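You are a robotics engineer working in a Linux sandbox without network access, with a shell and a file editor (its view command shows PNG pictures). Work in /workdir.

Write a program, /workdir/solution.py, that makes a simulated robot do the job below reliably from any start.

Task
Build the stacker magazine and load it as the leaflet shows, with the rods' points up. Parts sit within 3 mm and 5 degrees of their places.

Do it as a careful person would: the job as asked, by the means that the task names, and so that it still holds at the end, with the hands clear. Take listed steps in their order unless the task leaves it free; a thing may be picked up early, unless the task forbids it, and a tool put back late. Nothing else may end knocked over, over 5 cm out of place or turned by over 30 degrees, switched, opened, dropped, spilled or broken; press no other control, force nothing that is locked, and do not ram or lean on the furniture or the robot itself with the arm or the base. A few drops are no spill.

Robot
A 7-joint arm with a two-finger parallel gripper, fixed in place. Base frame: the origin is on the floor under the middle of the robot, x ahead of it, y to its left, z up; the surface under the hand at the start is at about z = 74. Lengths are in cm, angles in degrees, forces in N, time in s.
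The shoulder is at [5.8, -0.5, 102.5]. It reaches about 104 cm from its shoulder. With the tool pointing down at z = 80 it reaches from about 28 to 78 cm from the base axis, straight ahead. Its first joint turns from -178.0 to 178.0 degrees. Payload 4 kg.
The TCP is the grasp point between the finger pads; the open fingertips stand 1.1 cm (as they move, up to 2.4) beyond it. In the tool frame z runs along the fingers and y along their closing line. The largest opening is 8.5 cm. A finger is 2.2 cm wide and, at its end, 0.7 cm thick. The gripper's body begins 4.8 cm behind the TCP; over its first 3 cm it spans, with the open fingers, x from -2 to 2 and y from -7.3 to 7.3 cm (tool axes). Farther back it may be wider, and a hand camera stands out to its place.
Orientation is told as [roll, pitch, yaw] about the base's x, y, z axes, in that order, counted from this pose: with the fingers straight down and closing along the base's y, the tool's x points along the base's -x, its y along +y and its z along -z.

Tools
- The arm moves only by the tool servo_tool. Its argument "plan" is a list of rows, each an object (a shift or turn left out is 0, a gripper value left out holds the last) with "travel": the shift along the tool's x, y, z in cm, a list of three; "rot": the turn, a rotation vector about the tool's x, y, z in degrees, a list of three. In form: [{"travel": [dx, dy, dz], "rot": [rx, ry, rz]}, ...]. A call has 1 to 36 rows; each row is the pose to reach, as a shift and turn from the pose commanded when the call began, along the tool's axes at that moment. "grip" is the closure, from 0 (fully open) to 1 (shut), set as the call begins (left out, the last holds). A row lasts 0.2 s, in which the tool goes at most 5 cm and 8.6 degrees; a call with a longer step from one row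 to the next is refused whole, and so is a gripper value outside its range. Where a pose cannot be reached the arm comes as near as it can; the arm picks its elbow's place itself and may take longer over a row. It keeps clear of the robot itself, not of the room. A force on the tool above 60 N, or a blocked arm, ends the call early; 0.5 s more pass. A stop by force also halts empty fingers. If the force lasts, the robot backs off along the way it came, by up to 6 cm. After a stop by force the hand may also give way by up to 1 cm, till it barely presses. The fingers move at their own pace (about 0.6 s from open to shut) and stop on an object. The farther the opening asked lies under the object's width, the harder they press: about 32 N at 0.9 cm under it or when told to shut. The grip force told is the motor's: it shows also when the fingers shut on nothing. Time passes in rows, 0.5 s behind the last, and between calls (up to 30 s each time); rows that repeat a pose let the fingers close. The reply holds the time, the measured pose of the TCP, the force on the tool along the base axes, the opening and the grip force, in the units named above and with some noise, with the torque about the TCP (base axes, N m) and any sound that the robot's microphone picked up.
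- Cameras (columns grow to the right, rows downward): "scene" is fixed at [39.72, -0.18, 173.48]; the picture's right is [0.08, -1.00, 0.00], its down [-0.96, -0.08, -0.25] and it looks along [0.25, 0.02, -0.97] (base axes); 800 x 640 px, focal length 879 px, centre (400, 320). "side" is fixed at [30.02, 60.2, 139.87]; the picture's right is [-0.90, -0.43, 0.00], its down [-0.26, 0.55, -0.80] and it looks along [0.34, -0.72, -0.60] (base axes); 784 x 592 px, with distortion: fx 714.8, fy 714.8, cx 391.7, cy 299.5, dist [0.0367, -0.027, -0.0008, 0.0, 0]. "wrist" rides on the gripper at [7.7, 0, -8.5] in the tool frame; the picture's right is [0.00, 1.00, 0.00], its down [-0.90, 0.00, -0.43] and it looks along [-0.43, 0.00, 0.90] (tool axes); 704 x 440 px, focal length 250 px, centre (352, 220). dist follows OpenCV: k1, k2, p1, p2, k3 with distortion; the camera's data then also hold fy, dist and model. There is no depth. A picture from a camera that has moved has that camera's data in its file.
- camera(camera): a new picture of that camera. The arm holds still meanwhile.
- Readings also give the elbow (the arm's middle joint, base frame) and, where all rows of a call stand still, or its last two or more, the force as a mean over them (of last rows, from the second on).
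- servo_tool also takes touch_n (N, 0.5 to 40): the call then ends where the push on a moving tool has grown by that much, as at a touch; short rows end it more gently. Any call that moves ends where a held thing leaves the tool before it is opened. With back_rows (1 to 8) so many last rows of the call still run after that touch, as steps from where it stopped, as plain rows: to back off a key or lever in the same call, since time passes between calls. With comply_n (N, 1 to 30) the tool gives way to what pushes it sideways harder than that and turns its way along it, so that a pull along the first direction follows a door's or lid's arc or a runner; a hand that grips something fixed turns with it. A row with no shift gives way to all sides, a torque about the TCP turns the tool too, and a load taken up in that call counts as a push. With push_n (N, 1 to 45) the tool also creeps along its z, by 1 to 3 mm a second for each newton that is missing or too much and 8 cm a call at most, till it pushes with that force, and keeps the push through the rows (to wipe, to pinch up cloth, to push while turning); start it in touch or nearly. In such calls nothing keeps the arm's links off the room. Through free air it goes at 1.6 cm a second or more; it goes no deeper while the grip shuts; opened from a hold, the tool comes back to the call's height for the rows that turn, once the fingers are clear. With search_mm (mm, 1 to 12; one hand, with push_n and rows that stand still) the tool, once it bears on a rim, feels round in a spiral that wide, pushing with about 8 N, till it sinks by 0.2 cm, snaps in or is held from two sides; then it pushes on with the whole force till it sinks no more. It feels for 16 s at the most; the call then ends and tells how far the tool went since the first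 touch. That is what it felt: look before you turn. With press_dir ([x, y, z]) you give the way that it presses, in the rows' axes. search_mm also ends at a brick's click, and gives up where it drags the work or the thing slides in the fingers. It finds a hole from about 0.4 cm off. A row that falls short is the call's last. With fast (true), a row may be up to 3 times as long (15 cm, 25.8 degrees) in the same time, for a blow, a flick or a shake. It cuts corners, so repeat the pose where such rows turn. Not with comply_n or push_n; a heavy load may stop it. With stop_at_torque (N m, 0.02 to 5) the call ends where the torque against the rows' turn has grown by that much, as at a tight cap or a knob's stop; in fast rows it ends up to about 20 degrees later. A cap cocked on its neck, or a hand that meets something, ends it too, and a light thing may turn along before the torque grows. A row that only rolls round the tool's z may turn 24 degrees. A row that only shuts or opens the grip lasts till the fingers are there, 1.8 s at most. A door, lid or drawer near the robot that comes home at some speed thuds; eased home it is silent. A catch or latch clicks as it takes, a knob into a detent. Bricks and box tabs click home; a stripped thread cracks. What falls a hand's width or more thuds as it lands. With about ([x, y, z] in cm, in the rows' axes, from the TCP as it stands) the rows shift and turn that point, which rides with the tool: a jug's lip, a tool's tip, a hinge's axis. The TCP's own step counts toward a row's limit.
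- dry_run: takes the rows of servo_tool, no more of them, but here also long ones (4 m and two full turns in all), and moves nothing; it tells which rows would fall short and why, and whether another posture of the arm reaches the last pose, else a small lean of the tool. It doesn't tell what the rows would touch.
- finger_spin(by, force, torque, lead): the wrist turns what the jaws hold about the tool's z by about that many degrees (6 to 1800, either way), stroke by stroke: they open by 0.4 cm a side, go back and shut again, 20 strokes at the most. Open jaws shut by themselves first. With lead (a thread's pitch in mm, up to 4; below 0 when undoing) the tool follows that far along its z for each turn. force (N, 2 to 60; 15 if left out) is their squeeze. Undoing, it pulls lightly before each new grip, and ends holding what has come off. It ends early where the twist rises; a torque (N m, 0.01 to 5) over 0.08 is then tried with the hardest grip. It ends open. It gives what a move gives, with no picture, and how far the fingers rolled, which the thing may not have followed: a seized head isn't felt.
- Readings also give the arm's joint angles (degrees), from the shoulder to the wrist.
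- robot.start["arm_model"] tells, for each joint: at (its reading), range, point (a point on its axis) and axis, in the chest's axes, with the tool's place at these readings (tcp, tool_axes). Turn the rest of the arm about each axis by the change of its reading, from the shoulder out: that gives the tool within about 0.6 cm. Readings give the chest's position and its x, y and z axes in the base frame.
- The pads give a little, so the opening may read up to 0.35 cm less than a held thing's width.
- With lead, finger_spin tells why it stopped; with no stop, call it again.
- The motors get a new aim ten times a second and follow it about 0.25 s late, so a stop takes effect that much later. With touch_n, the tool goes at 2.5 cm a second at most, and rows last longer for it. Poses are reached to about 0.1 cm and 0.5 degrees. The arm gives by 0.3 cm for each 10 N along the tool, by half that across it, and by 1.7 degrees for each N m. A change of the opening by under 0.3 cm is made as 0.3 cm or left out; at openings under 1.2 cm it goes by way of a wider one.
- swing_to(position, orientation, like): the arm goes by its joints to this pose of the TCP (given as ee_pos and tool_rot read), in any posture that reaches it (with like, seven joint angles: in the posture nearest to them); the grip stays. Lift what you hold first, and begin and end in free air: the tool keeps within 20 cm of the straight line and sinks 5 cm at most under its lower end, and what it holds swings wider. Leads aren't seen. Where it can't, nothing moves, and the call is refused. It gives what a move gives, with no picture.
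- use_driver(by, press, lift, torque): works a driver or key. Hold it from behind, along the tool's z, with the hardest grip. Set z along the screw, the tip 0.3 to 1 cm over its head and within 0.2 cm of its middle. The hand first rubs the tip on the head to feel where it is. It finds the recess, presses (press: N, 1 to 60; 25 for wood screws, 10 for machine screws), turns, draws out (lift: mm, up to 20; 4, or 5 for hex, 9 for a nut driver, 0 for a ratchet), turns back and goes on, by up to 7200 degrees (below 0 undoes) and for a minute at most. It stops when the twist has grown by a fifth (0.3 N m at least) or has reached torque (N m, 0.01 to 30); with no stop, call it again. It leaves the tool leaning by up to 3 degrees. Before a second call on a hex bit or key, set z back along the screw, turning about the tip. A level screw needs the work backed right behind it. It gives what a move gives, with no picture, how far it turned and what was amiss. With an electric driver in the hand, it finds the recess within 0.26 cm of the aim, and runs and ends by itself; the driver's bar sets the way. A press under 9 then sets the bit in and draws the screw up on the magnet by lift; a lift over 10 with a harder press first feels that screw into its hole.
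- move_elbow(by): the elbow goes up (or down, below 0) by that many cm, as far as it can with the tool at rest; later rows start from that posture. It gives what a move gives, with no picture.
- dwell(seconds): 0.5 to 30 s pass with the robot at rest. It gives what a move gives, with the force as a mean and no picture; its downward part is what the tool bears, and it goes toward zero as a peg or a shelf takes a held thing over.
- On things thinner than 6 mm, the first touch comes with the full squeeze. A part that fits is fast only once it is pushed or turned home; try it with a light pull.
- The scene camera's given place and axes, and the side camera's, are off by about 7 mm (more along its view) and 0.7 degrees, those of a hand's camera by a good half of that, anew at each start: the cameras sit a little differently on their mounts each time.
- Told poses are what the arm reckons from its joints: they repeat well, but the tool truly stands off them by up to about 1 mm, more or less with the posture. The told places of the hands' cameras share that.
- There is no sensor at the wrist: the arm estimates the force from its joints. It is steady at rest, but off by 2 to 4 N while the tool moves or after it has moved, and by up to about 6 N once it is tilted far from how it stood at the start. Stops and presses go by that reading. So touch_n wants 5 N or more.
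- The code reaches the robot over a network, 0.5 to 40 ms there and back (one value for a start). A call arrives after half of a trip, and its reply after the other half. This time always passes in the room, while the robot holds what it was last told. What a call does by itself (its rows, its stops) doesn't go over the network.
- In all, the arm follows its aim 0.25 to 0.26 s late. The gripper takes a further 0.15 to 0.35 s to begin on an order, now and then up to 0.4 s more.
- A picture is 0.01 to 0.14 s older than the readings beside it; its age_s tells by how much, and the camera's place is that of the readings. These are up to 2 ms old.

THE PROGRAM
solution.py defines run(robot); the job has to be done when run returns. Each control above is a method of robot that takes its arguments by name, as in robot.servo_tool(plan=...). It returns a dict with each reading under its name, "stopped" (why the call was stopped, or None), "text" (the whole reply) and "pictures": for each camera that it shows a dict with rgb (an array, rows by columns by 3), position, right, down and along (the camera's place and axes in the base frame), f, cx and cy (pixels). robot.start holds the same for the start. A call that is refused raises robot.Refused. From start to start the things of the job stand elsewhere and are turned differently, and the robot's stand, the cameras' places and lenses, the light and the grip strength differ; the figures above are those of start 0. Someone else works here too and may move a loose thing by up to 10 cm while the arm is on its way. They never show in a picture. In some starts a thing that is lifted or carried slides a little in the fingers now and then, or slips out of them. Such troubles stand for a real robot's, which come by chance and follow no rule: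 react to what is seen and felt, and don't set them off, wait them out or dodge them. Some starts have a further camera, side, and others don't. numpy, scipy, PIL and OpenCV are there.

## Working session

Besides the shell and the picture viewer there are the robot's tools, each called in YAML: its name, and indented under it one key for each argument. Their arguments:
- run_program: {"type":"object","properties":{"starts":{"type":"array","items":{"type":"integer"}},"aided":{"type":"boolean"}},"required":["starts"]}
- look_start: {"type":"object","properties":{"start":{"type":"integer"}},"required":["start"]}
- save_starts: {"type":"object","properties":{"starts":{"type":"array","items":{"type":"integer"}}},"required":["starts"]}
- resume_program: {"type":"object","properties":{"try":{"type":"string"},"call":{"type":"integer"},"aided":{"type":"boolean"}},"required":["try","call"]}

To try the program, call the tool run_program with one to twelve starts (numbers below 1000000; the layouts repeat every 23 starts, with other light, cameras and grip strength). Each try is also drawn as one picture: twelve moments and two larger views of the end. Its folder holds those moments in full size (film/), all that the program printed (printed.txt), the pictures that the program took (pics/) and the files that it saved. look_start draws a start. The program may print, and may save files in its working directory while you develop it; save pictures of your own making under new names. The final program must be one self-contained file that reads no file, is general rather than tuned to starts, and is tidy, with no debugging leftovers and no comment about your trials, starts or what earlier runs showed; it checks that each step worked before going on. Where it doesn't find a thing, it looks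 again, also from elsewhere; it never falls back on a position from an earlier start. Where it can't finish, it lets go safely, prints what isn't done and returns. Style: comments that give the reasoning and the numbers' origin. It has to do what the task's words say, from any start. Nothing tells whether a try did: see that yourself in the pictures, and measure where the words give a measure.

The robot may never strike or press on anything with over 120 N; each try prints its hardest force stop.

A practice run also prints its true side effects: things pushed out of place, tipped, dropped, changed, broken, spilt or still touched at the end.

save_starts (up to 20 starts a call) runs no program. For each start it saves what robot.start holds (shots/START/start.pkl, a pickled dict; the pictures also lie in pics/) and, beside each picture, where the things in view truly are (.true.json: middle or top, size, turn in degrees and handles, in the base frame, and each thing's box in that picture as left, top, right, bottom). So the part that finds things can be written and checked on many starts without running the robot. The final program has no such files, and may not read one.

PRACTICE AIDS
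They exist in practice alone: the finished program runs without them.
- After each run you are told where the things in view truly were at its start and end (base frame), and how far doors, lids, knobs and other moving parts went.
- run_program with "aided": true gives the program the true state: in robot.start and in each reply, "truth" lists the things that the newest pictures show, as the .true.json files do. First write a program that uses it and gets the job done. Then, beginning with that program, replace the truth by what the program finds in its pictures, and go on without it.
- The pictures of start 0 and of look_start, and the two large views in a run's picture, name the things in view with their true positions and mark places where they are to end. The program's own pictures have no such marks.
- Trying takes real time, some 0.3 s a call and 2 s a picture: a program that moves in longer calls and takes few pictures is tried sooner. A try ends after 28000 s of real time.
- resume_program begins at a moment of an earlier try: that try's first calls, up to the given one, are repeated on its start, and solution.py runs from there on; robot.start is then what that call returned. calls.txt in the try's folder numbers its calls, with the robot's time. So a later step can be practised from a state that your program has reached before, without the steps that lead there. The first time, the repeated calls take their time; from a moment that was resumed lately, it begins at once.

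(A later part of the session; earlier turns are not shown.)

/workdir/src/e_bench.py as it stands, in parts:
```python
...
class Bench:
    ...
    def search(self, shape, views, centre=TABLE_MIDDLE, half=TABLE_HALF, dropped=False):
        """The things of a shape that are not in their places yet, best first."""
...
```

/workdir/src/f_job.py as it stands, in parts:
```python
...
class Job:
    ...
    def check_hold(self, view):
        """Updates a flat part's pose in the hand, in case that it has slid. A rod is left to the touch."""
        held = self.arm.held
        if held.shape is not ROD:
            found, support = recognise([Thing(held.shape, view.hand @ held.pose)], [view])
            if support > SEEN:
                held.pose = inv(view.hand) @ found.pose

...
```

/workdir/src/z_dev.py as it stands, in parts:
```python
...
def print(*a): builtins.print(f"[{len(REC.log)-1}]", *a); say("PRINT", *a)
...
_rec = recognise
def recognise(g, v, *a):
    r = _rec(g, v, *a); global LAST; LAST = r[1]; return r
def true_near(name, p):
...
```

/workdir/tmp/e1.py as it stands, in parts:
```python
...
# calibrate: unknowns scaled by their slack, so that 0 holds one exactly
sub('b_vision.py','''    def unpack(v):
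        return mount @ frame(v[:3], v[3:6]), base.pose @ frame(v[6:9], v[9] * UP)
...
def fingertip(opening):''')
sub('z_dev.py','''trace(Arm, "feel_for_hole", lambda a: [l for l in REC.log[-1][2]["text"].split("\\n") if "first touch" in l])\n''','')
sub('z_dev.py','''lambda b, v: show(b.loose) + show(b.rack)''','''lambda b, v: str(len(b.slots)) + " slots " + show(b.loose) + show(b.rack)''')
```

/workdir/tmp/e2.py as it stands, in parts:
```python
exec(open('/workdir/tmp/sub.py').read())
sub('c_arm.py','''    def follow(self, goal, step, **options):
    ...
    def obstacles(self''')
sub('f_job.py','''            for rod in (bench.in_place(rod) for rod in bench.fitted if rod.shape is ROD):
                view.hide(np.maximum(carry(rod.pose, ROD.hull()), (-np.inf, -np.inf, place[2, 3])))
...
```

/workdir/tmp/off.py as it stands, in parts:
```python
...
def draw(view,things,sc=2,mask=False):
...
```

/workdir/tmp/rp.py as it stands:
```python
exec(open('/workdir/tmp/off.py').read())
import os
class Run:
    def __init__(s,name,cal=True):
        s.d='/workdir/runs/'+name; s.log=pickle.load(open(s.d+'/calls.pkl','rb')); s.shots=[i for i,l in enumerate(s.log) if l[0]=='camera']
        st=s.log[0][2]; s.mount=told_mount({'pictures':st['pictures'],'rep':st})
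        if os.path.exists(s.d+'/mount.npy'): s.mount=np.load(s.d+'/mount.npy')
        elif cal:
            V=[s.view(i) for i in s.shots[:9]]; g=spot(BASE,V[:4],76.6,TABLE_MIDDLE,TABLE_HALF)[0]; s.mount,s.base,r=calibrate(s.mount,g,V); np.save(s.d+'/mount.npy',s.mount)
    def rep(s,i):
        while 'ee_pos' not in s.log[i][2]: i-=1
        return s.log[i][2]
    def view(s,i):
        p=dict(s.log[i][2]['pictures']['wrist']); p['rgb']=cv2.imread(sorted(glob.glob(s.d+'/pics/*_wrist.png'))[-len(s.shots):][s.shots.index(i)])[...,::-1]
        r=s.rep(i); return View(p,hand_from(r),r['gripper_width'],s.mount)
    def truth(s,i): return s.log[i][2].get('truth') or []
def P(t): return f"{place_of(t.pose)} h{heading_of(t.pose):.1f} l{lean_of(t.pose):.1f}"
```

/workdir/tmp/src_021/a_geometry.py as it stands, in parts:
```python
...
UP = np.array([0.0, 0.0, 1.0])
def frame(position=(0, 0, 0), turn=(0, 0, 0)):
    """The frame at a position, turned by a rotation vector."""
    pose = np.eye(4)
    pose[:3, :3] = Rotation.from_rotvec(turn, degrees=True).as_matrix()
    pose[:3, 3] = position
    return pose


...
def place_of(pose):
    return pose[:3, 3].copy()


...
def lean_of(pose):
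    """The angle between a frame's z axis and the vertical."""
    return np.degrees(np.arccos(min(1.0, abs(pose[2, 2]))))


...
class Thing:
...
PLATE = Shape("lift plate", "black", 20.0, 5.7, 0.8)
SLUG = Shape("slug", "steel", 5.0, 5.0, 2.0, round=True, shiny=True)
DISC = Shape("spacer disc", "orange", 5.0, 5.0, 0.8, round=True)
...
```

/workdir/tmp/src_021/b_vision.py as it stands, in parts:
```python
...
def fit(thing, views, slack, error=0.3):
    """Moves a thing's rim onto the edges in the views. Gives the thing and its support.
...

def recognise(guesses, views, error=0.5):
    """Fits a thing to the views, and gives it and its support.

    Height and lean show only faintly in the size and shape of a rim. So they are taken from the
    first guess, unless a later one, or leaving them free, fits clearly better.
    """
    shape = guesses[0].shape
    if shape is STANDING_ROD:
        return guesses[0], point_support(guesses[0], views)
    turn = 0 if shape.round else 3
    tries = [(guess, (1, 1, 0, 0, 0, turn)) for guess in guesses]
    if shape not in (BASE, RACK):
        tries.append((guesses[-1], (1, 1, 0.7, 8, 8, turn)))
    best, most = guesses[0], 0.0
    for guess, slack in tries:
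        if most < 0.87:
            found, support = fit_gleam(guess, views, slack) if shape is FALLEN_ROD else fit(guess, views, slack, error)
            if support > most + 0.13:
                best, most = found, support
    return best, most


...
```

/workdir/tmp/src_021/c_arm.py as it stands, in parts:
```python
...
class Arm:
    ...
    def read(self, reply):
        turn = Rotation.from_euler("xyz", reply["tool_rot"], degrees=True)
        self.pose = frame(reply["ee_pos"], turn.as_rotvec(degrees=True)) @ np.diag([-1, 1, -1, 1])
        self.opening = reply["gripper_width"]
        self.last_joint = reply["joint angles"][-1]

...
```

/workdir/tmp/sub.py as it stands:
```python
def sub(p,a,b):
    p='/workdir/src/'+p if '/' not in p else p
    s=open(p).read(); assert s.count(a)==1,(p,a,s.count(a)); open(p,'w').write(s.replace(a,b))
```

run_program:
  starts: [299,300,301,304,308,310,312,315,319,320]
  aided: true

```text
start 299: the program ran to its end; ended at 517 s after 289 calls; force stops 0; side effects: none; picture: runs/029_start299/film.png
truly, at the start (base frame, cm): guide rod middle [70.4, 25.8, 78.9], turned -93.0 degrees; guide rod middle [70.1, 21.2, 78.9], turned -93.0 degrees; guide rod middle [69.9, 16.6, 78.9], turned -93.0 degrees; guide rod middle [75.2, 25.5, 78.9], turned -93.0 degrees; guide rod middle [74.9, 20.9, 78.9], turned -93.0 degrees; guide rod middle [74.7, 16.3, 78.9], turned -93.0 degrees; lift plate middle [53.6, -17.0, 74.4], turned -176.0 degrees; sawn slug middle [75.6, 5.0, 75.0], turned 140.0 degrees; sawn slug middle [75.6, -6.4, 75.0], turned -113.0 degrees; spacer disc middle [76.8, -13.9, 75.6], turned -94.0 degrees; sawn slug middle [41.9, 1.2, 75.0], turned -76.0 degrees; sawn slug middle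 [51.5, -27.2, 75.0], turned 27.0 degrees; spacer disc middle [76.1, -22.3, 75.6], turned -94.0 degrees; plate rest middle [52.5, 0.0, 74.6], turned -90.0 degrees; magazine base middle [64.5, 0.0, 75.3], turned -90.0 degrees; rod block middle [72.5, 21.1, 75.5], turned -93.0 degrees
truly, at the end (base frame, cm): guide rod middle [66.3, -5.2, 79.1], turned -105.0 degrees; guide rod middle [66.3, 0.0, 79.1], turned -91.0 degrees; guide rod middle [66.3, 5.2, 79.1], turned -135.0 degrees; guide rod middle [62.7, -5.2, 79.1], turned -105.0 degrees; guide rod middle [62.7, 0.0, 79.1], turned -120.0 degrees; guide rod middle [62.7, 5.2, 79.1], turned -135.0 degrees; lift plate middle [64.5, 0.0, 77.0], turned 90.0 degrees; sawn slug middle [64.5, 2.6, 81.2], turned -130.0 degrees; sawn slug middle [64.5, -2.5, 81.2], turned 157.0 degrees; spacer disc middle [64.5, 2.6, 79.8], turned -34.0 degrees; sawn slug middle [64.5, 2.6, 78.4], turned 14.0 degrees; sawn slug middle [64.5, -2.6, 78.4], turned -33.0 degrees; spacer disc middle [64.5, -2.6, 79.8], turned -155.0 degrees; magazine base middle [64.5, 0.0, 75.3], turned -90.0 degrees; plate rest middle [52.5, 0.0, 74.6], turned -90.0 degrees; pad rest middle [76.4, -18.1, 74.6], turned -94.0 degrees
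[288] The magazine is built and loaded.

start 300: the program ran to its end; ended at 568 s after 309 calls; force stops 0; side effects: none; picture: runs/029_start300/film.png
truly, at the start (base frame, cm): guide rod middle [59.0, 36.0, 78.9], turned -101.0 degrees; guide rod middle [58.1, 31.5, 78.9], turned -101.0 degrees; guide rod middle [57.2, 27.0, 78.9], turned -101.0 degrees; guide rod middle [63.7, 35.1, 78.9], turned -101.0 degrees; guide rod middle [62.8, 30.6, 78.9], turned -101.0 degrees; guide rod middle [61.9, 26.1, 78.9], turned -101.0 degrees; lift plate middle [72.2, 2.9, 74.4], turned -78.0 degrees; sawn slug middle [42.4, -13.8, 75.0], turned -49.0 degrees; sawn slug middle [41.6, -25.6, 75.0], turned 93.0 degrees; spacer disc middle [60.9, -18.7, 75.6], turned -101.0 degrees; sawn slug middle [51.5, -15.3, 75.0], turned 45.0 degrees; sawn slug middle [72.8, -18.6, 75.0], turned 24.0 degrees; spacer disc middle [59.3, -27.0, 75.6], turned -101.0 degrees; pad rest middle [60.1, -22.8, 74.6], turned -101.0 degrees; plate rest middle [47.5, 5.0, 74.6], turned -90.0 degrees; magazine base middle [59.5, 5.0, 75.3], turned -90.0 degrees
truly, at the end (base frame, cm): guide rod middle [57.7, 10.2, 79.1], turned -120.0 degrees; guide rod middle [61.3, 5.0, 79.1], turned -90.0 degrees; guide rod middle [61.3, 10.2, 79.1], turned -120.0 degrees; guide rod middle [57.7, -0.2, 79.1], turned -135.0 degrees; guide rod middle [57.7, 5.0, 79.1], turned -150.0 degrees; guide rod middle [61.3, -0.2, 79.1], turned -105.0 degrees; lift plate middle [59.5, 5.1, 77.0], turned 90.0 degrees; sawn slug middle [59.5, 7.6, 78.4], turned 56.0 degrees; sawn slug middle [59.6, 2.4, 78.4], turned -147.0 degrees; spacer disc middle [59.5, 7.6, 79.8], turned 49.0 degrees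; sawn slug middle [59.5, 7.6, 81.2], turned 150.0 degrees; sawn slug middle [59.5, 2.4, 81.2], turned 129.0 degrees; spacer disc middle [59.5, 2.5, 79.8], turned 51.0 degrees; magazine base middle [59.5, 5.0, 75.3], turned -90.0 degrees; plate rest middle [47.5, 5.0, 74.6], turned -90.0 degrees; pad rest middle [60.1, -22.8, 74.6], turned -101.0 degrees
[155] the lift plate slipped out of the fingers; looking again
[308] The magazine is built and loaded.

start 301: the program ran to its end; ended at 494 s after 272 calls; force stops 0; side effects: none; picture: runs/029_start301/film.png
truly, at the start (base frame, cm): guide rod middle [59.0, 36.0, 78.9], turned -122.0 degrees; guide rod middle [56.6, 32.1, 78.9], turned -122.0 degrees; guide rod middle [54.1, 28.2, 78.9], turned -122.0 degrees; guide rod middle [63.1, 33.5, 78.9], turned -122.0 degrees; guide rod middle [60.6, 29.6, 78.9], turned -122.0 degrees; guide rod middle [58.2, 25.7, 78.9], turned -122.0 degrees; lift plate middle [41.0, 6.9, 75.6], turned -97.0 degrees; sawn slug middle [40.4, -11.7, 75.0], turned 46.0 degrees; sawn slug middle [51.7, -12.5, 75.0], turned -56.0 degrees; spacer disc middle [63.1, -5.9, 75.6], turned -97.0 degrees; sawn slug middle [38.9, -24.3, 75.0], turned -172.0 degrees; sawn slug middle [57.8, -28.6, 75.0], turned -119.0 degrees; spacer disc middle [62.1, -14.2, 75.6], turned -97.0 degrees; rod block middle [58.6, 30.8, 75.5], turned -122.0 degrees
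truly, at the end (base frame, cm): guide rod middle [52.7, 10.0, 79.1], turned -136.0 degrees; guide rod middle [56.3, 4.8, 79.1], turned -90.0 degrees; guide rod middle [56.3, 15.2, 79.1], turned -120.0 degrees; guide rod middle [52.7, 4.8, 79.1], turned -150.0 degrees; guide rod middle [52.7, 15.2, 79.1], turned -134.0 degrees; guide rod middle [56.3, 10.0, 79.1], turned -105.0 degrees; lift plate middle [54.5, 10.0, 77.0], turned -90.0 degrees; sawn slug middle [54.6, 12.7, 78.4], turned 152.0 degrees; sawn slug middle [54.5, 12.7, 81.2], turned 50.0 degrees; spacer disc middle [54.6, 12.6, 79.8], turned -52.0 degrees; sawn slug middle [54.6, 7.5, 78.4], turned -52.0 degrees; sawn slug middle [54.6, 7.4, 81.2], turned 2.0 degrees; spacer disc middle [54.6, 7.4, 79.8], turned 38.0 degrees; magazine base middle [54.5, 10.0, 75.3], turned -90.0 degrees; plate rest middle [41.0, 6.9, 74.6], turned -98.0 degrees; pad rest middle [62.6, -10.1, 74.6], turned -97.0 degrees
[271] The magazine is built and loaded.

start 304: the program ran to its end; ended at 490 s after 271 calls; force stops 0; side effects: none; picture: runs/029_start304/film.png
truly, at the start (base frame, cm): guide rod middle [48.1, 39.6, 78.9], turned -98.0 degrees; guide rod middle [47.5, 35.0, 78.9], turned -98.0 degrees; guide rod middle [46.9, 30.5, 78.9], turned -98.0 degrees; guide rod middle [52.9, 38.9, 78.9], turned -98.0 degrees; guide rod middle [52.2, 34.4, 78.9], turned -98.0 degrees; guide rod middle [51.6, 29.8, 78.9], turned -98.0 degrees; lift plate middle [46.0, 10.7, 75.6], turned -79.0 degrees; sawn slug middle [46.4, -7.3, 75.0], turned -175.0 degrees; sawn slug middle [52.5, -31.2, 75.0], turned 10.0 degrees; spacer disc middle [65.5, -11.3, 75.6], turned -94.0 degrees; sawn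 slug middle [56.3, -8.7, 75.0], turned -163.0 degrees; sawn slug middle [49.4, -19.3, 75.0], turned 62.0 degrees; spacer disc middle [65.0, -19.6, 75.6], turned -94.0 degrees; pad rest middle [65.2, -15.4, 74.6], turned -94.0 degrees; magazine base middle [59.5, 10.0, 75.3], turned -90.0 degrees; leaflet middle [86.2, 8.4, 87.3], turned -71.0 degrees
truly, at the end (base frame, cm): guide rod middle [57.7, 10.0, 79.1], turned -136.0 degrees; guide rod middle [61.3, 10.0, 79.1], turned -90.0 degrees; guide rod middle [61.3, 15.2, 79.1], turned -120.0 degrees; guide rod middle [57.7, 4.8, 79.1], turned -135.0 degrees; guide rod middle [57.7, 15.2, 79.1], turned -135.0 degrees; guide rod middle [61.3, 4.8, 79.1], turned -105.0 degrees; lift plate middle [59.5, 10.1, 77.0], turned -90.0 degrees; sawn slug middle [59.5, 12.6, 78.4], turned -70.0 degrees; sawn slug middle [59.5, 7.4, 81.2], turned 130.0 degrees; spacer disc middle [59.5, 12.7, 79.8], turned 42.0 degrees; sawn slug middle [59.5, 12.7, 81.2], turned -58.0 degrees; sawn slug middle [59.5, 7.4, 78.4], turned -178.0 degrees; spacer disc middle [59.5, 7.4, 79.8], turned 41.0 degrees; magazine base middle [59.5, 10.0, 75.3], turned -90.0 degrees; plate rest middle [46.0, 10.7, 74.6], turned -79.0 degrees; leaflet middle [86.2, 8.4, 87.3], turned -71.0 degrees
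[270] The magazine is built and loaded.

start 308: the program ran to its end; ended at 503 s after 277 calls; force stops 0; side effects: none; picture: runs/029_start308/film.png
truly, at the start (base frame, cm): guide rod middle [54.5, 40.7, 78.9], turned -72.0 degrees; guide rod middle [55.9, 36.3, 78.9], turned -72.0 degrees; guide rod middle [57.4, 31.9, 78.9], turned -72.0 degrees; guide rod middle [59.1, 42.1, 78.9], turned -72.0 degrees; guide rod middle [60.5, 37.8, 78.9], turned -72.0 degrees; guide rod middle [61.9, 33.4, 78.9], turned -72.0 degrees; lift plate middle [49.2, 11.3, 75.6], turned -89.0 degrees; sawn slug middle [71.4, 13.0, 75.0], turned 77.0 degrees; sawn slug middle [41.0, 13.7, 75.0], turned 110.0 degrees; spacer disc middle [54.8, -6.8, 75.6], turned -100.0 degrees; sawn slug middle [77.0, -10.7, 75.0], turned -34.0 degrees; sawn slug middle [44.2, -11.7, 75.0], turned -77.0 degrees; spacer disc middle [53.4, -15.1, 75.6], turned -100.0 degrees; plate rest middle [49.2, 11.3, 74.6], turned -89.0 degrees; magazine base middle [59.5, 10.0, 75.3], turned -90.0 degrees; rod block middle [58.2, 37.0, 75.5], turned -72.0 degrees
truly, at the end (base frame, cm): guide rod middle [61.3, 4.8, 79.1], turned -60.0 degrees; guide rod middle [61.3, 10.0, 79.1], turned -90.0 degrees; guide rod middle [61.3, 15.2, 79.1], turned -120.0 degrees; guide rod middle [57.7, 4.8, 79.1], turned -104.0 degrees; guide rod middle [57.7, 10.0, 79.1], turned -149.0 degrees; guide rod middle [57.7, 15.2, 79.1], turned -135.0 degrees; lift plate middle [59.5, 10.0, 77.0], turned -90.0 degrees; sawn slug middle [59.5, 12.6, 81.2], turned 152.0 degrees; sawn slug middle [59.5, 12.6, 78.4], turned -175.0 degrees; spacer disc middle [59.5, 12.6, 79.8], turned 50.0 degrees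; sawn slug middle [59.5, 7.4, 81.2], turned 56.0 degrees; sawn slug middle [59.5, 7.4, 78.4], turned 28.0 degrees; spacer disc middle [59.5, 7.4, 79.8], turned 50.0 degrees; magazine base middle [59.5, 10.0, 75.3], turned -90.0 degrees; plate rest middle [49.2, 11.3, 74.6], turned -89.0 degrees; pad rest middle [54.1, -11.0, 74.6], turned -100.0 degrees
[276] The magazine is built and loaded.

start 310: the program ran to its end; ended at 492 s after 272 calls; force stops 0; side effects: none; picture: runs/029_start310/film.png
truly, at the start (base frame, cm): guide rod middle [45.6, 39.5, 78.9], turned -84.0 degrees; guide rod middle [46.0, 34.9, 78.9], turned -84.0 degrees; guide rod middle [46.5, 30.3, 78.9], turned -84.0 degrees; guide rod middle [50.4, 40.0, 78.9], turned -84.0 degrees; guide rod middle [50.8, 35.4, 78.9], turned -84.0 degrees; guide rod middle [51.3, 30.8, 78.9], turned -84.0 degrees; lift plate middle [39.2, 4.6, 75.4], turned -80.0 degrees; sawn slug middle [40.4, -10.2, 75.0], turned 98.0 degrees; sawn slug middle [70.4, 3.4, 75.0], turned 158.0 degrees; spacer disc middle [52.9, -7.2, 75.6], turned -120.0 degrees; sawn slug middle [68.4, -10.1, 75.0], turned 123.0 degrees; sawn slug middle [55.1, -26.7, 75.0], turned 159.0 degrees; spacer disc middle [48.7, -14.5, 75.6], turned -120.0 degrees; rod block middle [48.4, 35.1, 75.5], turned -84.0 degrees
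truly, at the end (base frame, cm): guide rod middle [52.7, 15.2, 79.1], turned -105.0 degrees; guide rod middle [56.3, 10.0, 79.1], turned -90.0 degrees; guide rod middle [56.3, 15.2, 79.1], turned -120.0 degrees; guide rod middle [52.7, 4.8, 79.1], turned -120.0 degrees; guide rod middle [52.7, 10.0, 79.1], turned -150.0 degrees; guide rod middle [56.3, 4.8, 79.1], turned -105.0 degrees; lift plate middle [54.5, 10.0, 77.0], turned -90.0 degrees; sawn slug middle [54.5, 12.7, 78.4], turned -157.0 degrees; sawn slug middle [54.6, 7.4, 81.2], turned -67.0 degrees; spacer disc middle [54.5, 7.4, 79.8], turned -60.0 degrees; sawn slug middle [54.5, 12.6, 81.2], turned -132.0 degrees; sawn slug middle [54.6, 7.4, 78.4], turned -81.0 degrees; spacer disc middle [54.5, 12.6, 79.8], turned -45.0 degrees; magazine base middle [54.5, 10.0, 75.3], turned -90.0 degrees; plate rest middle [42.5, 10.0, 74.6], turned -90.0 degrees; pad rest middle [50.8, -10.8, 74.6], turned -120.0 degrees
[271] The magazine is built and loaded.

start 312: the program ran to its end; ended at 490 s after 273 calls; force stops 0; side effects: none; picture: runs/029_start312/film.png
truly, at the start (base frame, cm): guide rod middle [61.0, 37.6, 78.9], turned -129.0 degrees; guide rod middle [58.2, 34.0, 78.9], turned -129.0 degrees; guide rod middle [55.3, 30.4, 78.9], turned -129.0 degrees; guide rod middle [64.8, 34.6, 78.9], turned -129.0 degrees; guide rod middle [61.9, 31.0, 78.9], turned -129.0 degrees; guide rod middle [59.0, 27.4, 78.9], turned -129.0 degrees; lift plate middle [44.1, 6.2, 75.6], turned -86.0 degrees; sawn slug middle [72.6, -21.4, 75.0], turned 165.0 degrees; sawn slug middle [38.5, -9.2, 75.0], turned 130.0 degrees; spacer disc middle [62.5, -6.4, 75.6], turned -82.0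 degrees; sawn slug middle [54.1, -10.0, 75.0], turned 151.0 degrees; sawn slug middle [74.0, -9.9, 75.0], turned 93.0 degrees; spacer disc middle [63.7, -14.7, 75.6], turned -82.0 degrees; rod block middle [60.0, 32.5, 75.5], turned -129.0 degrees; magazine base middle [59.5, 10.0, 75.3], turned -90.0 degrees
truly, at the end (base frame, cm): guide rod middle [57.7, 10.0, 79.1], turned -132.0 degrees; guide rod middle [61.3, 4.8, 79.1], turned -90.0 degrees; guide rod middle [61.3, 15.3, 79.1], turned -120.0 degrees; guide rod middle [57.7, 4.8, 79.1], turned -165.0 degrees; guide rod middle [57.7, 15.2, 79.1], turned -150.0 degrees; guide rod middle [61.3, 10.1, 79.1], turned -104.0 degrees; lift plate middle [59.5, 10.0, 77.0], turned -90.0 degrees; sawn slug middle [59.6, 7.4, 81.2], turned -90.0 degrees; sawn slug middle [59.5, 12.7, 78.4], turned -125.0 degrees; spacer disc middle [59.4, 12.6, 79.8], turned 53.0 degrees; sawn slug middle [59.5, 7.5, 78.4], turned -104.0 degrees; sawn slug middle [59.6, 12.6, 81.2], turned -162.0 degrees; spacer disc middle [59.5, 7.5, 79.8], turned 38.0 degrees; magazine base middle [59.5, 10.0, 75.3], turned -90.0 degrees; plate rest middle [44.1, 6.2, 74.6], turned -86.0 degrees; pad rest middle [63.1, -10.6, 74.6], turned -82.0 degrees
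[272] The magazine is built and loaded.

start 315: the program ran to its end; ended at 530 s after 295 calls; force stops 0; side effects: none; picture: runs/029_start315/film.png
truly, at the start (base frame, cm): guide rod middle [63.7, 34.6, 78.9], turned -95.0 degrees; guide rod middle [63.3, 30.0, 78.9], turned -95.0 degrees; guide rod middle [62.9, 25.4, 78.9], turned -95.0 degrees; guide rod middle [68.5, 34.2, 78.9], turned -95.0 degrees; guide rod middle [68.1, 29.6, 78.9], turned -95.0 degrees; guide rod middle [67.7, 25.0, 78.9], turned -95.0 degrees; lift plate middle [51.3, 31.3, 74.4], turned -87.0 degrees; sawn slug middle [82.9, -10.7, 75.0], turned 31.0 degrees; sawn slug middle [76.2, 12.3, 75.0], turned -2.0 degrees; spacer disc middle [71.1, -6.4, 75.6], turned -127.0 degrees; sawn slug middle [42.3, -7.8, 75.0], turned 70.0 degrees; sawn slug middle [54.0, -27.1, 75.0], turned -61.0 degrees; spacer disc middle [66.0, -13.2, 75.6], turned -127.0 degrees
truly, at the end (base frame, cm): guide rod middle [62.7, 15.2, 79.1], turned -105.0 degrees; guide rod middle [66.3, 10.0, 79.1], turned -88.0 degrees; guide rod middle [66.3, 15.2, 79.1], turned -120.0 degrees; guide rod middle [62.7, 4.8, 79.1], turned -105.0 degrees; guide rod middle [62.7, 10.0, 79.1], turned -120.0 degrees; guide rod middle [66.3, 4.8, 79.1], turned -105.0 degrees; lift plate middle [64.5, 10.0, 77.0], turned -90.0 degrees; sawn slug middle [64.6, 7.4, 81.2], turned 120.0 degrees; sawn slug middle [64.5, 12.6, 81.2], turned 73.0 degrees; spacer disc middle [64.5, 7.5, 79.8], turned -37.0 degrees; sawn slug middle [64.6, 12.6, 78.4], turned 176.0 degrees; sawn slug middle [64.5, 7.4, 78.4], turned 59.0 degrees; spacer disc middle [64.5, 12.5, 79.8], turned -52.0 degrees; magazine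 base middle [64.5, 10.0, 75.3], turned -90.0 degrees; plate rest middle [52.5, 10.0, 74.6], turned -90.0 degrees; pad rest middle [68.5, -9.8, 74.6], turned -127.0 degrees
[150] the lift plate is not where it was; looking again
[294] The magazine is built and loaded.

start 319: the program ran to its end; ended at 630 s after 362 calls; force stops 0; side effects: none; picture: runs/029_start319/film.png
truly, at the start (base frame, cm): guide rod middle [61.8, 28.7, 78.9], turned -91.0 degrees; guide rod middle [61.7, 24.1, 78.9], turned -91.0 degrees; guide rod middle [61.6, 19.5, 78.9], turned -91.0 degrees; guide rod middle [66.6, 28.7, 78.9], turned -91.0 degrees; guide rod middle [66.5, 24.1, 78.9], turned -91.0 degrees; guide rod middle [66.4, 19.5, 78.9], turned -91.0 degrees; lift plate middle [50.5, 15.5, 75.1], turned 110.0 degrees; sawn slug middle [62.2, -26.1, 75.0], turned -109.0 degrees; sawn slug middle [54.9, -35.1, 75.0], turned -110.0 degrees; spacer disc middle [69.8, -22.7, 75.6], turned -82.0 degrees; sawn slug middle [77.4, -8.3, 75.0], turned 138.0 degrees; sawn slug middle [80.9, -17.2, 75.0], turned 58.0 degrees; spacer disc middle [71.0, -31.1, 75.6], turned -82.0 degrees; rod block middle [64.1, 24.1, 75.5], turned -91.0 degrees; plate rest middle [52.5, 0.0, 74.6], turned -90.0 degrees; magazine base middle [64.5, 0.0, 75.3], turned -90.0 degrees
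truly, at the end (base frame, cm): guide rod middle [66.3, -5.2, 79.1], turned -165.0 degrees; guide rod middle [66.3, 0.0, 79.1], turned 179.0 degrees; guide rod middle [66.3, 5.2, 79.1], turned -142.0 degrees; guide rod middle [62.7, -5.2, 79.1], turned -125.0 degrees; guide rod middle [62.7, 0.0, 79.1], turned -150.0 degrees; guide rod middle [62.7, 5.2, 79.1], turned -150.0 degrees; lift plate middle [64.5, 0.0, 77.0], turned 90.0 degrees; sawn slug middle [64.6, -2.6, 78.4], turned -171.0 degrees; sawn slug middle [64.5, 2.7, 78.4], turned 9.0 degrees; spacer disc middle [64.6, 2.7, 79.8], turned 54.0 degrees; sawn slug middle [64.5, 2.6, 81.2], turned -132.0 degrees; sawn slug middle [64.5, -2.5, 81.2], turned -16.0 degrees; spacer disc middle [64.5, -2.5, 79.8], turned -142.0 degrees; magazine base middle [64.5, 0.0, 75.3], turned -90.0 degrees; plate rest middle [52.5, 0.0, 74.6], turned -90.0 degrees; rod block middle [64.1, 24.1, 75.5], turned -91.0 degrees
[175] the lift plate slipped out of the fingers; looking again
[239] the slug slipped out of the fingers; looking again
[361] The magazine is built and loaded.

start 320: the program ran to its end; ended at 498 s after 272 calls; force stops 0; side effects: none; picture: runs/029_start320/film.png
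truly, at the start (base frame, cm): guide rod middle [49.0, 25.7, 78.9], turned -93.0 degrees; guide rod middle [48.7, 21.1, 78.9], turned -93.0 degrees; guide rod middle [48.5, 16.5, 78.9], turned -93.0 degrees; guide rod middle [53.8, 25.5, 78.9], turned -93.0 degrees; guide rod middle [53.5, 20.9, 78.9], turned -93.0 degrees; guide rod middle [53.3, 16.3, 78.9], turned -93.0 degrees; lift plate middle [39.4, 7.3, 75.3], turned 76.0 degrees; sawn slug middle [51.9, -32.7, 75.0], turned 17.0 degrees; sawn slug middle [37.9, -16.5, 75.0], turned 78.0 degrees; spacer disc middle [59.9, -16.0, 75.6], turned -85.0 degrees; sawn slug middle [38.9, -28.4, 75.0], turned -118.0 degrees; sawn slug middle [67.9, -24.2, 75.0], turned -82.0 degrees; spacer disc middle [60.7, -24.3, 75.6], turned -85.0 degrees; plate rest middle [43.1, -0.3, 74.6], turned -89.0 degrees; magazine base middle [54.5, 0.0, 75.3], turned -90.0 degrees; pad rest middle [60.3, -20.2, 74.6], turned -85.0 degrees
truly, at the end (base frame, cm): guide rod middle [52.7, 5.2, 79.1], turned -120.0 degrees; guide rod middle [56.3, 0.0, 79.1], turned 180.0 degrees; guide rod middle [56.3, 5.2, 79.1], turned -135.0 degrees; guide rod middle [52.7, -5.2, 79.1], turned -121.0 degrees; guide rod middle [52.7, 0.0, 79.1], turned -150.0 degrees; guide rod middle [56.3, -5.2, 79.1], turned 165.0 degrees; lift plate middle [54.5, 0.0, 77.0], turned 90.0 degrees; sawn slug middle [54.5, 2.6, 81.2], turned 137.0 degrees; sawn slug middle [54.5, 2.6, 78.4], turned -159.0 degrees; spacer disc middle [54.5, 2.6, 79.8], turned 50.0 degrees; sawn slug middle [54.5, -2.6, 78.4], turned -163.0 degrees; sawn slug middle [54.6, -2.6, 81.2], turned -127.0 degrees; spacer disc middle [54.5, -2.6, 79.8], turned -131.0 degrees; magazine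 base middle [54.5, 0.0, 75.3], turned -90.0 degrees; plate rest middle [43.1, -0.4, 74.6], turned -90.0 degrees; pad rest middle [60.3, -20.2, 74.6], turned -85.0 degrees
[271] The magazine is built and loaded.
```

```bash
cd /workdir && python tmp/sum.py 029 | cut -c1-900; sed -n '/^\[14[6-9]/p;/^\[1[5-7][0-9]/p' runs/029_start315/log.txt | cut -c1-170 | head -14
```

```text
029_start299 maxF 6 [233] set_aside  -> None ; [245] hold supNone err[-0.02  0.12 -0.37] tilt0; [288] PRINT The magazine is built and loaded.; cpu 19.8
029_start300 maxF 6 [155] STOP stopped in row 5: the held thing left the tool; the commanded pose is now the measured one; [155] PRINT the lift plate slipped out of the fingers; looking again; [174] is_seated lift plate@[0.  0.  0.8]h0l0.0 -> False ; [244] hold supNone err[-0.06  0.07 -0.32] tilt0; [308] PRINT The magazine is built and loaded.; cpu 27.2
029_start301 maxF 5 [271] PRINT The magazine is built and loaded.; cpu 21.3
029_start304 maxF 5 [270] PRINT The magazine is built and loaded.; cpu 21.7
029_start308 maxF 7 [276] PRINT The magazine is built and loaded.; cpu 22.8
029_start310 maxF 6 [271] PRINT The magazine is built and loaded.; cpu 20.7
029_start312 maxF 6 [272] PRINT The magazine is built and loaded.; cpu 20.6
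029_start315 maxF 6 [150] refresh lift plate@[51.36 31.3  74.81]h-87l0.0 -> False sup 0.00 TRUE [45.9, 37.6, 74.4] y-88.0 t0; [150] PRINT the lift plate is not where it was; looking again; [167] is_seated lift plate@[0.  0.  0.8]h0l0.0 -> False ; [294] PRINT The magazine is built and loaded.; cpu 26.7
029_start319 maxF 5 [35] hold supNone err[0.11 0.   2.17] tilt1; [47] insert calls 12 ; [64] hold supNone err[-0.05  0.11  1.66] tilt0; [76] insert calls 12 ; [153] hold supNone err[-0.04  0.01  2.67] tilt1; [175] STOP stopped in row 5: the held thing left the tool; the commanded pose is now the measured one; [175] PRINT the lift plate slipped out of the fingers; looking again; [193] is_seated lift plate@[0.  0.  0.8]h0l0.0 -> False ; [239] STOP stopped in row 3: the held thing left the tool; the commanded pose is now the measured one; [239] PRINT the slug slipped out of the fingers; looking again; [255] is_seated slug@[2.6 0.  2.8]h0l0.0 -> False ; [306] set_aside  -> None ; [361] PRINT The magazine is built and loaded.; cpu 33.7
029_start320 maxF 6 [228] hold supNone err[ 0.03  0.55 -0.79] tilt0; [271] PRINT The magazine is built and loaded.; cpu 20.7
[148  279] refresh lift plate@[51.36 31.3  74.81]h-87l0.0 -> True sup 1.00 TRUE [51.3, 31.3, 74.4] y-87.0 t0
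[150  283] refresh lift plate@[51.36 31.3  74.81]h-87l0.0 -> False sup 0.00 TRUE [45.9, 37.6, 74.4] y-88.0 t0
[150  283] PRINT the lift plate is not where it was; looking again
[159  293] take_stock  -> None 0 slots [0, 0, 0, 0]()
[167  312] is_seated lift plate@[0.  0.  0.8]h0l0.0 -> False 
[167  312] choose  -> lift plate@[45.9  37.67 74.81]h-88l0.0 
[170  316] refresh lift plate@[45.89 37.62 74.81]h-88l0.0 -> True sup 1.00 TRUE [45.9, 37.6, 74.4] y-88.0 t0
[172  320] refresh lift plate@[45.87 37.62 74.81]h-88l0.0 -> True sup 1.00 TRUE [45.9, 37.6, 74.4] y-88.0 t0
[172  320] refresh lift plate@[45.88 37.62 74.81]h-88l0.0 -> True sup 1.00 TRUE [45.9, 37.6, 74.4] y-88.0 t0
[176  326] take  -> None w5.68
[179  330] check_hold  -> None held [0.02 0.01 1.29]h180l0.0 mid [53.61 13.05 84.86] TRUE [53.6, 13.1, 84.9] y-90.0 t0
[179  330] refresh base@[64.52 10.01 76.61]h-90l0.0 -> True sup 0.00 TRUE [64.5, 10.0, 75.3] y-90.0 t0
```

```bash
cd /workdir && sed -n '/^\[22[0-9]/p;/^\[23[0-5]/p' runs/029_start320/log.txt | cut -c1-190; cat > tmp/t7.py <<'E'
exec(open('/workdir/tmp/rp.py').read())
import re
ims=[]
for name,i in (('029_start320',228),('029_start299',245),('029_start300',244)):
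    R=Run(name); v=R.view(i)
    l=[l for l in open(R.d+'/log.txt') if l.startswith(f'[{i}') and 'check_hold' in l][0]; print(l[:170])
    mid=np.array(re.search(r'mid \[(.*?)\]',l)[1].split(),float); tr=np.array(eval(re.search(r'TRUE (\[.*?\])',l)[1]))
    a=draw(v,[Thing(DISC,frame(mid+.4*UP))],3)[350:1150,700:1400]
    ims.append(a)
cv2.imwrite('tmp/o.png',np.hstack(ims))
E
python tmp/t7.py
```

```text
[221  415] refresh spacer disc@[ 60.67 -24.24  75.95]h0l0.0 -> True sup 0.96 TRUE [60.7, -24.3, 75.6] y-85.0 t0
[221  415] refresh spacer disc@[ 60.69 -24.24  75.95]h0l0.0 -> True sup 0.97 TRUE [60.7, -24.3, 75.6] y-85.0 t0
[225  422] take  -> None w4.96
[228  425] check_hold  -> None held [-0.26 -0.08  2.19]h-47l19.1 mid [54.53 -2.55 84.11] TRUE [54.5, -3.1, 84.9] y-130.0 t0
[228  425] refresh base@[54.49  0.1  76.55]h-90l0.0 -> True sup 1.00 TRUE [54.5, 0.0, 75.3] y-90.0 t0
[231  433] insert [54.29 -2.04 82.3 ]h-91l19.1 -> True [54.28 -2.06 82.19]h-91l19.0
[235  437] is_seated spacer disc@[2.6 0.  3.6]h0l0.0 -> True 
[235  437] choose  -> slug@[ 51.98 -32.58  75.95]h0l0.0 
[228  425] check_hold  -> None held [-0.26 -0.08  2.19]h-47l19.1 mid [54.53 -2.55 84.11] TRUE [54.5, -3.1, 84.9] y-130.0 t0

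[245  445] check_hold  -> None held [-0.07 -0.01  1.83]h-30l9.9 mid [64.48 -2.88 84.53] TRUE [64.5, -3.0, 84.9] y-154.0 t0

[244  458] check_hold  -> None held [ 0.07 -0.    1.69]h-60l8.4 mid [59.44  8.07 84.68] TRUE [59.5, 8.0, 85.0] y49.0 t0
```

View /workdir/tmp/o.png

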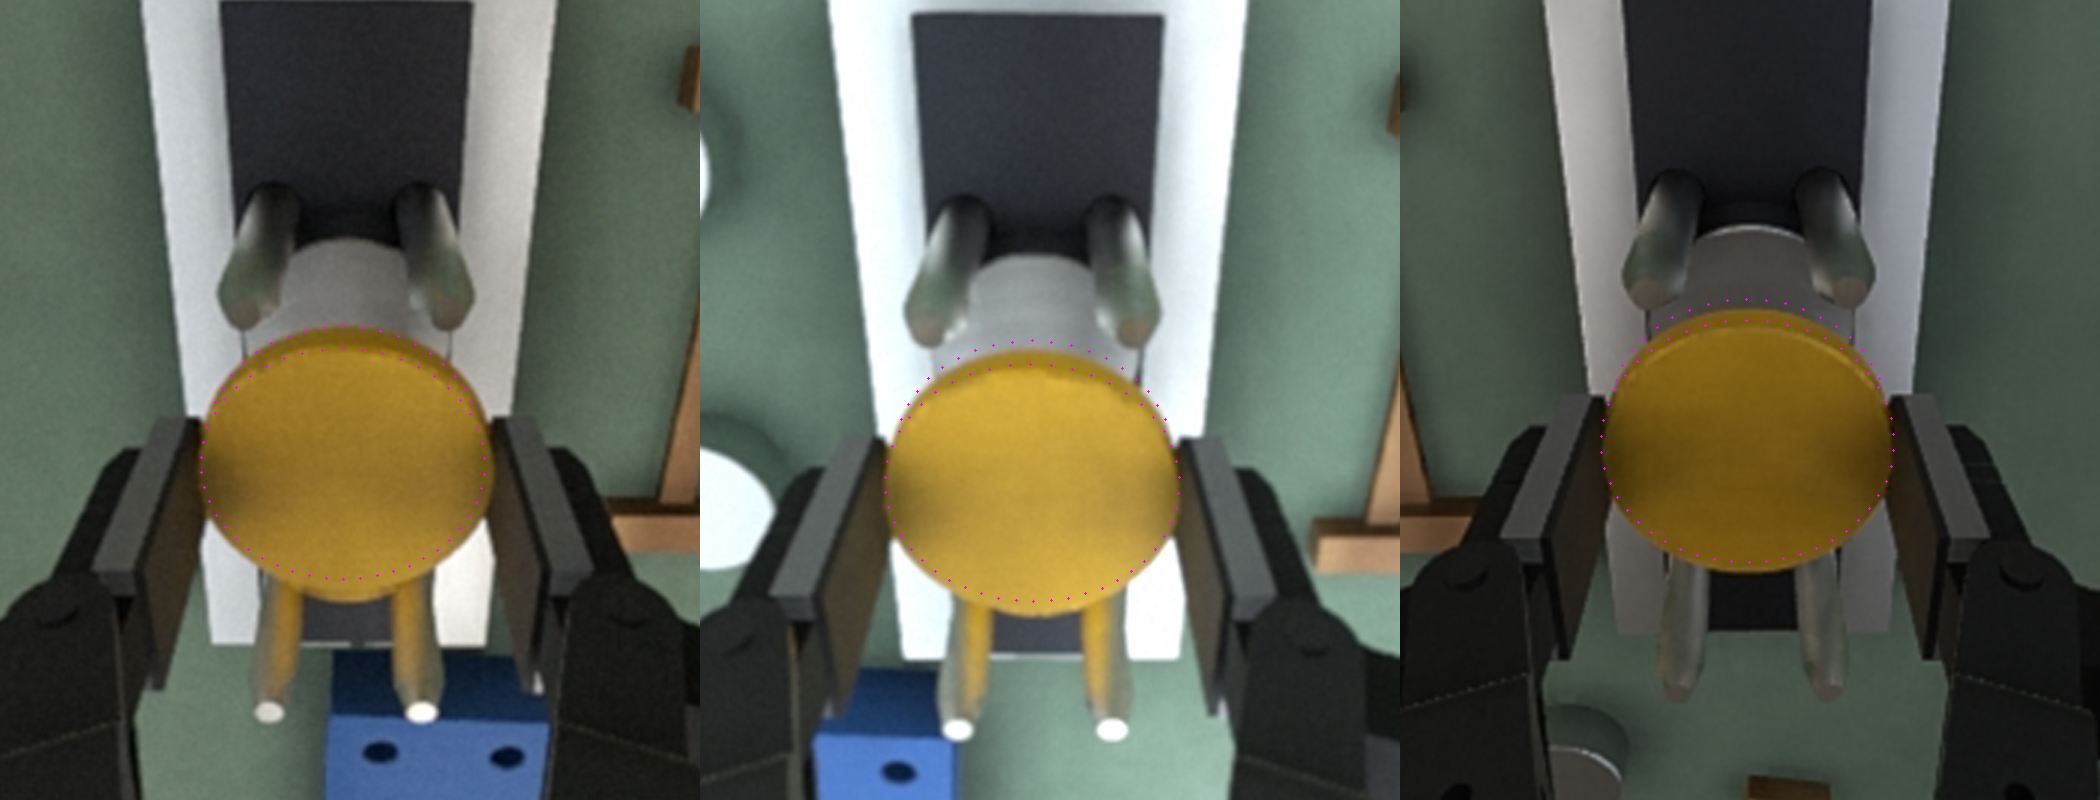

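```bash
cd /workdir && cat > tmp/t_hold.py <<'E'
exec(open('/workdir/tmp/rp.py').read())
import re
rows=[]
for name in sorted(n for n in os.listdir('runs') if n[:3] in sys.argv[1:]):
    R=Run(name)
    for l in open(R.d+'/log.txt'):
        m=re.match(r'\[ *(\d+) +\d+\] check_hold.*held \[(.*?)\]h(\S+)l(\S+) mid \[(.*?)\] TRUE (\[.*?\]) y(\S+) t(\d+)',l)
        if not m: continue
        i=int(m[1]); w=R.rep(i)['gripper_width']
        if w<4: continue
        tr=np.array(eval(m[6])); tilt=min(int(m[8]),180-int(m[8]))
        nm=min(R.truth(i),key=lambda t:norm(tr-t['centre']))['name']
        shape=PLATE if 'plate' in nm else DISC if 'disc' in nm else SLUG
        v=R.view(i)
        g=Thing(shape,frame(tr+shape.height/2*UP,float(m[7])*UP))
        out=[]
        for sl in ((1,1,0,0,0,0 if shape.round else 3),(1,1,.7,0,0,0 if shape.round else 3),(1,1,.7,8,8,0 if shape.round else 3)):
            f,s=fit(g,[v],sl,0.5); e=place_of(f.pose)-place_of(g.pose); out+= [s,norm(e[:2]),e[2],lean_of(f.pose)]
        rows.append((name[-6:],i,shape.name[:4],tilt,R.log[i][2]and np.array(m[2].split(),float)[2],out))
for sh in ('lift','slug','spac'):
    A=np.array([r[5] for r in rows if r[2]==sh]); print(sh,len(A)); print(' p5 ',np.percentile(A,5,axis=0)); print(' p50',np.percentile(A,50,axis=0)); print(' p95',np.percentile(A,95,axis=0))
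for r in rows:
    if r[5][0]<0.75 or r[3]>1: print(*r[:5],np.array(r[5]))
E
python tmp/t_hold.py 029 021 020
```

```text
lift 20
 p5  [ 0.5   0.02  0.    0.    0.75  0.03 -0.12  0.    0.79  0.03 -0.13  0.28]
 p50 [ 0.85  0.07  0.    0.    0.93  0.06 -0.06  0.    0.93  0.05 -0.08  0.49]
 p95 [ 0.95  0.12  0.    0.    1.    0.12 -0.01  0.    1.    0.14  0.    2.24]
slug 70
 p5  [ 0.54  0.02  0.    0.    0.58  0.02 -0.17  0.    0.63  0.02 -0.14  0.2 ]
 p50 [ 0.87  0.06  0.    0.    0.87  0.06 -0.02  0.    0.9   0.06 -0.05  0.87]
 p95 [0.96 0.13 0.   0.   0.97 0.16 0.17 0.   0.96 0.13 0.19 3.15]
spac 39
 p5  [ 0.59  0.02  0.    0.    0.77  0.02 -0.22  0.    0.68  0.03 -0.67  1.68]
 p50 [ 0.77  0.06  0.    0.    0.97  0.1  -0.15  0.    0.95  0.11 -0.29  7.82]
 p95 [ 0.96  0.15  0.    0.    1.    0.2  -0.04  0.    1.    0.25 -0.19 14.09]
tart18 211 spac 0 1.44 [ 0.73  0.02  0.    0.    1.    0.15 -0.21  0.    1.    0.04 -0.32  7.97]
start8 158 lift 0 1.62 [ 0.61  0.13  0.    0.    1.    0.12 -0.12  0.    1.    0.18 -0.13  0.28]
start8 220 slug 0 0.86 [0.59 0.05 0.   0.   0.59 0.04 0.02 0.   0.59 0.04 0.02 0.07]
start8 272 spac 1 1.66 [ 0.64  0.05  0.    0.    0.91  0.16 -0.13  0.    0.88  0.06 -0.21  7.74]
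tart12 231 slug 0 0.86 [0.72 0.08 0.   0.   0.83 0.12 0.09 0.   0.83 0.09 0.04 0.66]
tart14 295 lift 1 1.62 [ 0.53  0.01  0.    0.    0.9   0.05 -0.15  0.    0.93  0.04 -0.18  0.65]
tart14 381 slug 3 0.87 [ 0.68  0.06  0.    0.    0.65  0.07 -0.05  0.    0.68  0.08  0.07  1.6 ]
tart14 428 spac 0 1.83 [ 0.65  0.16  0.    0.    0.96  0.07 -0.27  0.    1.    0.11 -0.38  8.6 ]
tart14 476 spac 0 1.6 [ 0.66  0.19  0.    0.    0.94  0.04 -0.23  0.    0.83  0.04 -0.66 13.1 ]
tart14 493 spac 0 1.75 [ 0.6   0.02  0.    0.    0.83  0.15 -0.2   0.    0.94  0.24 -0.37  3.13]
start4 292 spac 0 1.5 [ 0.67  0.07  0.    0.    0.9   0.17 -0.19  0.    0.63  0.38 -0.77 26.74]
start6 156 lift 0 1.25 [ 0.    0.05  0.    0.    0.    0.06 -0.06  0.    0.    0.05 -0.08  0.3 ]
start6 217 slug 0 0.82 [ 0.71  0.05  0.    0.    0.75  0.05 -0.01  0.    0.64  0.08  0.15  2.79]
start6 331 spac 1 1.49 [ 0.63  0.06  0.    0.    0.59  0.24  0.14  0.    0.69  0.04 -0.52 11.88]
start6 343 spac 1 1.67 [ 0.62  0.1   0.    0.    1.    0.07 -0.18  0.    1.    0.13 -0.3   1.91]
start6 377 spac 0 1.46 [ 0.5   0.05  0.    0.    0.97  0.12 -0.17  0.    1.    0.17 -0.29  2.15]
start7 156 lift 2 1.27 [ 0.83  0.04  0.    0.    0.97  0.04 -0.03  0.    1.    0.05 -0.08  2.23]
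start7 289 spac 0 1.7 [ 0.62  0.07  0.    0.    0.71  0.03 -0.11  0.    1.    0.13 -0.3   2.23]
art299 194 slug 0 0.84 [0.74 0.05 0.   0.   0.7  0.1  0.07 0.   0.63 0.09 0.06 0.84]
art299 245 spac 0 1.83 [ 0.56  0.08  0.    0.    0.78  0.18 -0.17  0.    0.86  0.05 -0.23  7.98]
art299 282 slug 1 0.89 [ 0.63  0.07  0.    0.    0.57  0.37  0.57  0.    0.52  0.87  1.2  10.05]
art300 206 slug 2 0.76 [ 0.48  0.06  0.    0.    0.78  0.09 -0.19  0.    0.93  0.05 -0.1   1.82]
art301 157 lift 0 1.32 [ 0.66  0.12  0.    0.    0.85  0.13 -0.07  0.    0.85  0.14 -0.1   0.57]
art301 211 spac 0 1.44 [ 0.6   0.11  0.    0.    1.    0.09 -0.18  0.    0.93  0.15 -0.27  7.34]
art304 174 slug 2 0.65 [ 0.59  0.12  0.    0.    0.62  0.14 -0.25  0.    0.9   0.09 -0.12  2.22]
art304 246 slug 2 0.62 [ 0.53  0.06  0.    0.    0.88  0.12 -0.21  0.    0.96  0.04 -0.08  1.36]
art304 264 slug 2 0.74 [ 0.55  0.09  0.    0.    0.86  0.08 -0.16  0.    0.93  0.06 -0.06  1.64]
art308 158 lift 0 1.28 [ 0.68  0.04  0.    0.    0.79  0.04 -0.08  0.    0.83  0.04 -0.12  0.38]
art310 247 slug 2 0.61 [ 0.54  0.08  0.    0.    0.94  0.17 -0.18  0.    0.94  0.09 -0.07  1.32]
art312 175 slug 2 0.8 [ 0.57  0.13  0.    0.    0.63  0.13 -0.14  0.    0.75  0.1  -0.12  1.93]
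art312 193 slug 2 0.85 [ 0.42  0.04  0.    0.    0.79  0.13 -0.17  0.    0.79  0.04 -0.05  1.34]
art312 211 spac 1 1.42 [ 0.75  0.04  0.    0.    0.95  0.09 -0.16  0.    0.94  0.13 -0.21  7.15]
art312 229 spac 1 1.65 [ 0.63  0.06  0.    0.    1.    0.16 -0.16  0.    1.    0.22 -0.27  1.69]
art315 179 lift 0 1.29 [ 0.52  0.07  0.    0.    1.    0.04 -0.1   0.    1.    0.04 -0.12  0.69]
art319 318 spac 0 1.64 [ 0.69  0.05  0.    0.    0.88  0.14 -0.21  0.    0.95  0.05 -0.31  8.58]
art320 156 lift 1 1.62 [ 0.69  0.05  0.    0.    0.8   0.07 -0.11  0.    0.89  0.05 -0.1   0.64]
art320 210 spac 0 1.4 [ 0.65  0.15  0.    0.    0.95  0.03 -0.22  0.    0.95  0.15 -0.34  8.03]
art320 228 spac 0 2.19 [ 0.61  0.08  0.    0.    0.97  0.24 -0.21  0.    0.71  0.44 -0.83 19.55]
```

```bash
cd /workdir && python - <<'E'
exec(open('tmp/sub.py').read())
sub('b_vision.py','def recognise(guesses, views, error=0.5):','def recognise(guesses, views, error=0.5, lean=8):')
sub('b_vision.py','(1, 1, 0.7, 8, 8, turn)','(1, 1, 0.7, lean, lean, turn)')
sub('f_job.py','''            found, support = recognise([Thing(held.shape, view.hand @ held.pose)], [view])
''','''            # Only the plate is long enough to swing; in one view, a disc's bevel would pass for a lean.
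            found, support = recognise([Thing(held.shape, view.hand @ held.pose)], [view],
                                       lean=8 if held.shape is PLATE else 0)
''')
sub('z_dev.py','''def recognise(g, v, *a):
    r = _rec(g, v, *a)''','''def recognise(g, v, *a, **k):
    r = _rec(g, v, *a, **k)''')
E
awk 'length>120{print FILENAME":"FNR": "length}' src/[a-f]_*.py; sed -n '/^\[15[0-9]/p' runs/021_start6/log.txt | cut -c1-170
```

```text
src/b_vision.py:34: 121
src/b_vision.py:186: 121
src/b_vision.py:287: 126
src/d_planning.py:37: 121
src/e_bench.py:128: 124
src/e_bench.py:198: 122
src/f_job.py:96: 122
src/f_job.py:437: 123
[153  284] take  -> None w5.69
[156  287] check_hold  -> None held [-0.02  0.    1.25]h180l0.1 mid [58.57 13.02 84.87] TRUE [58.6, 13.0, 84.9] y90.0 t0
[156  287] refresh base@[69.54  9.98 76.54]h-90l0.0 -> True sup 1.00 TRUE [69.5, 10.0, 75.3] y-90.0 t0
[157  288] INJ lift plate [62.19 12.   86.54]
[159  290] PRINT the lift plate slipped out of the fingers; looking again
```

```bash
cd /workdir && cat > tmp/t7.py <<'E'
exec(open('/workdir/tmp/rp.py').read())
R=Run('021_start6'); v=R.view(156)
t=Thing(PLATE,frame((58.57,13.02,85.27),90*UP))
cv2.imwrite('tmp/o.png',np.hstack([draw(v,[t],1,True),(v.colours['black']*255).astype('u1')[...,None].repeat(3,2)]))
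E
python tmp/t7.py
```

```text
(no output)
```

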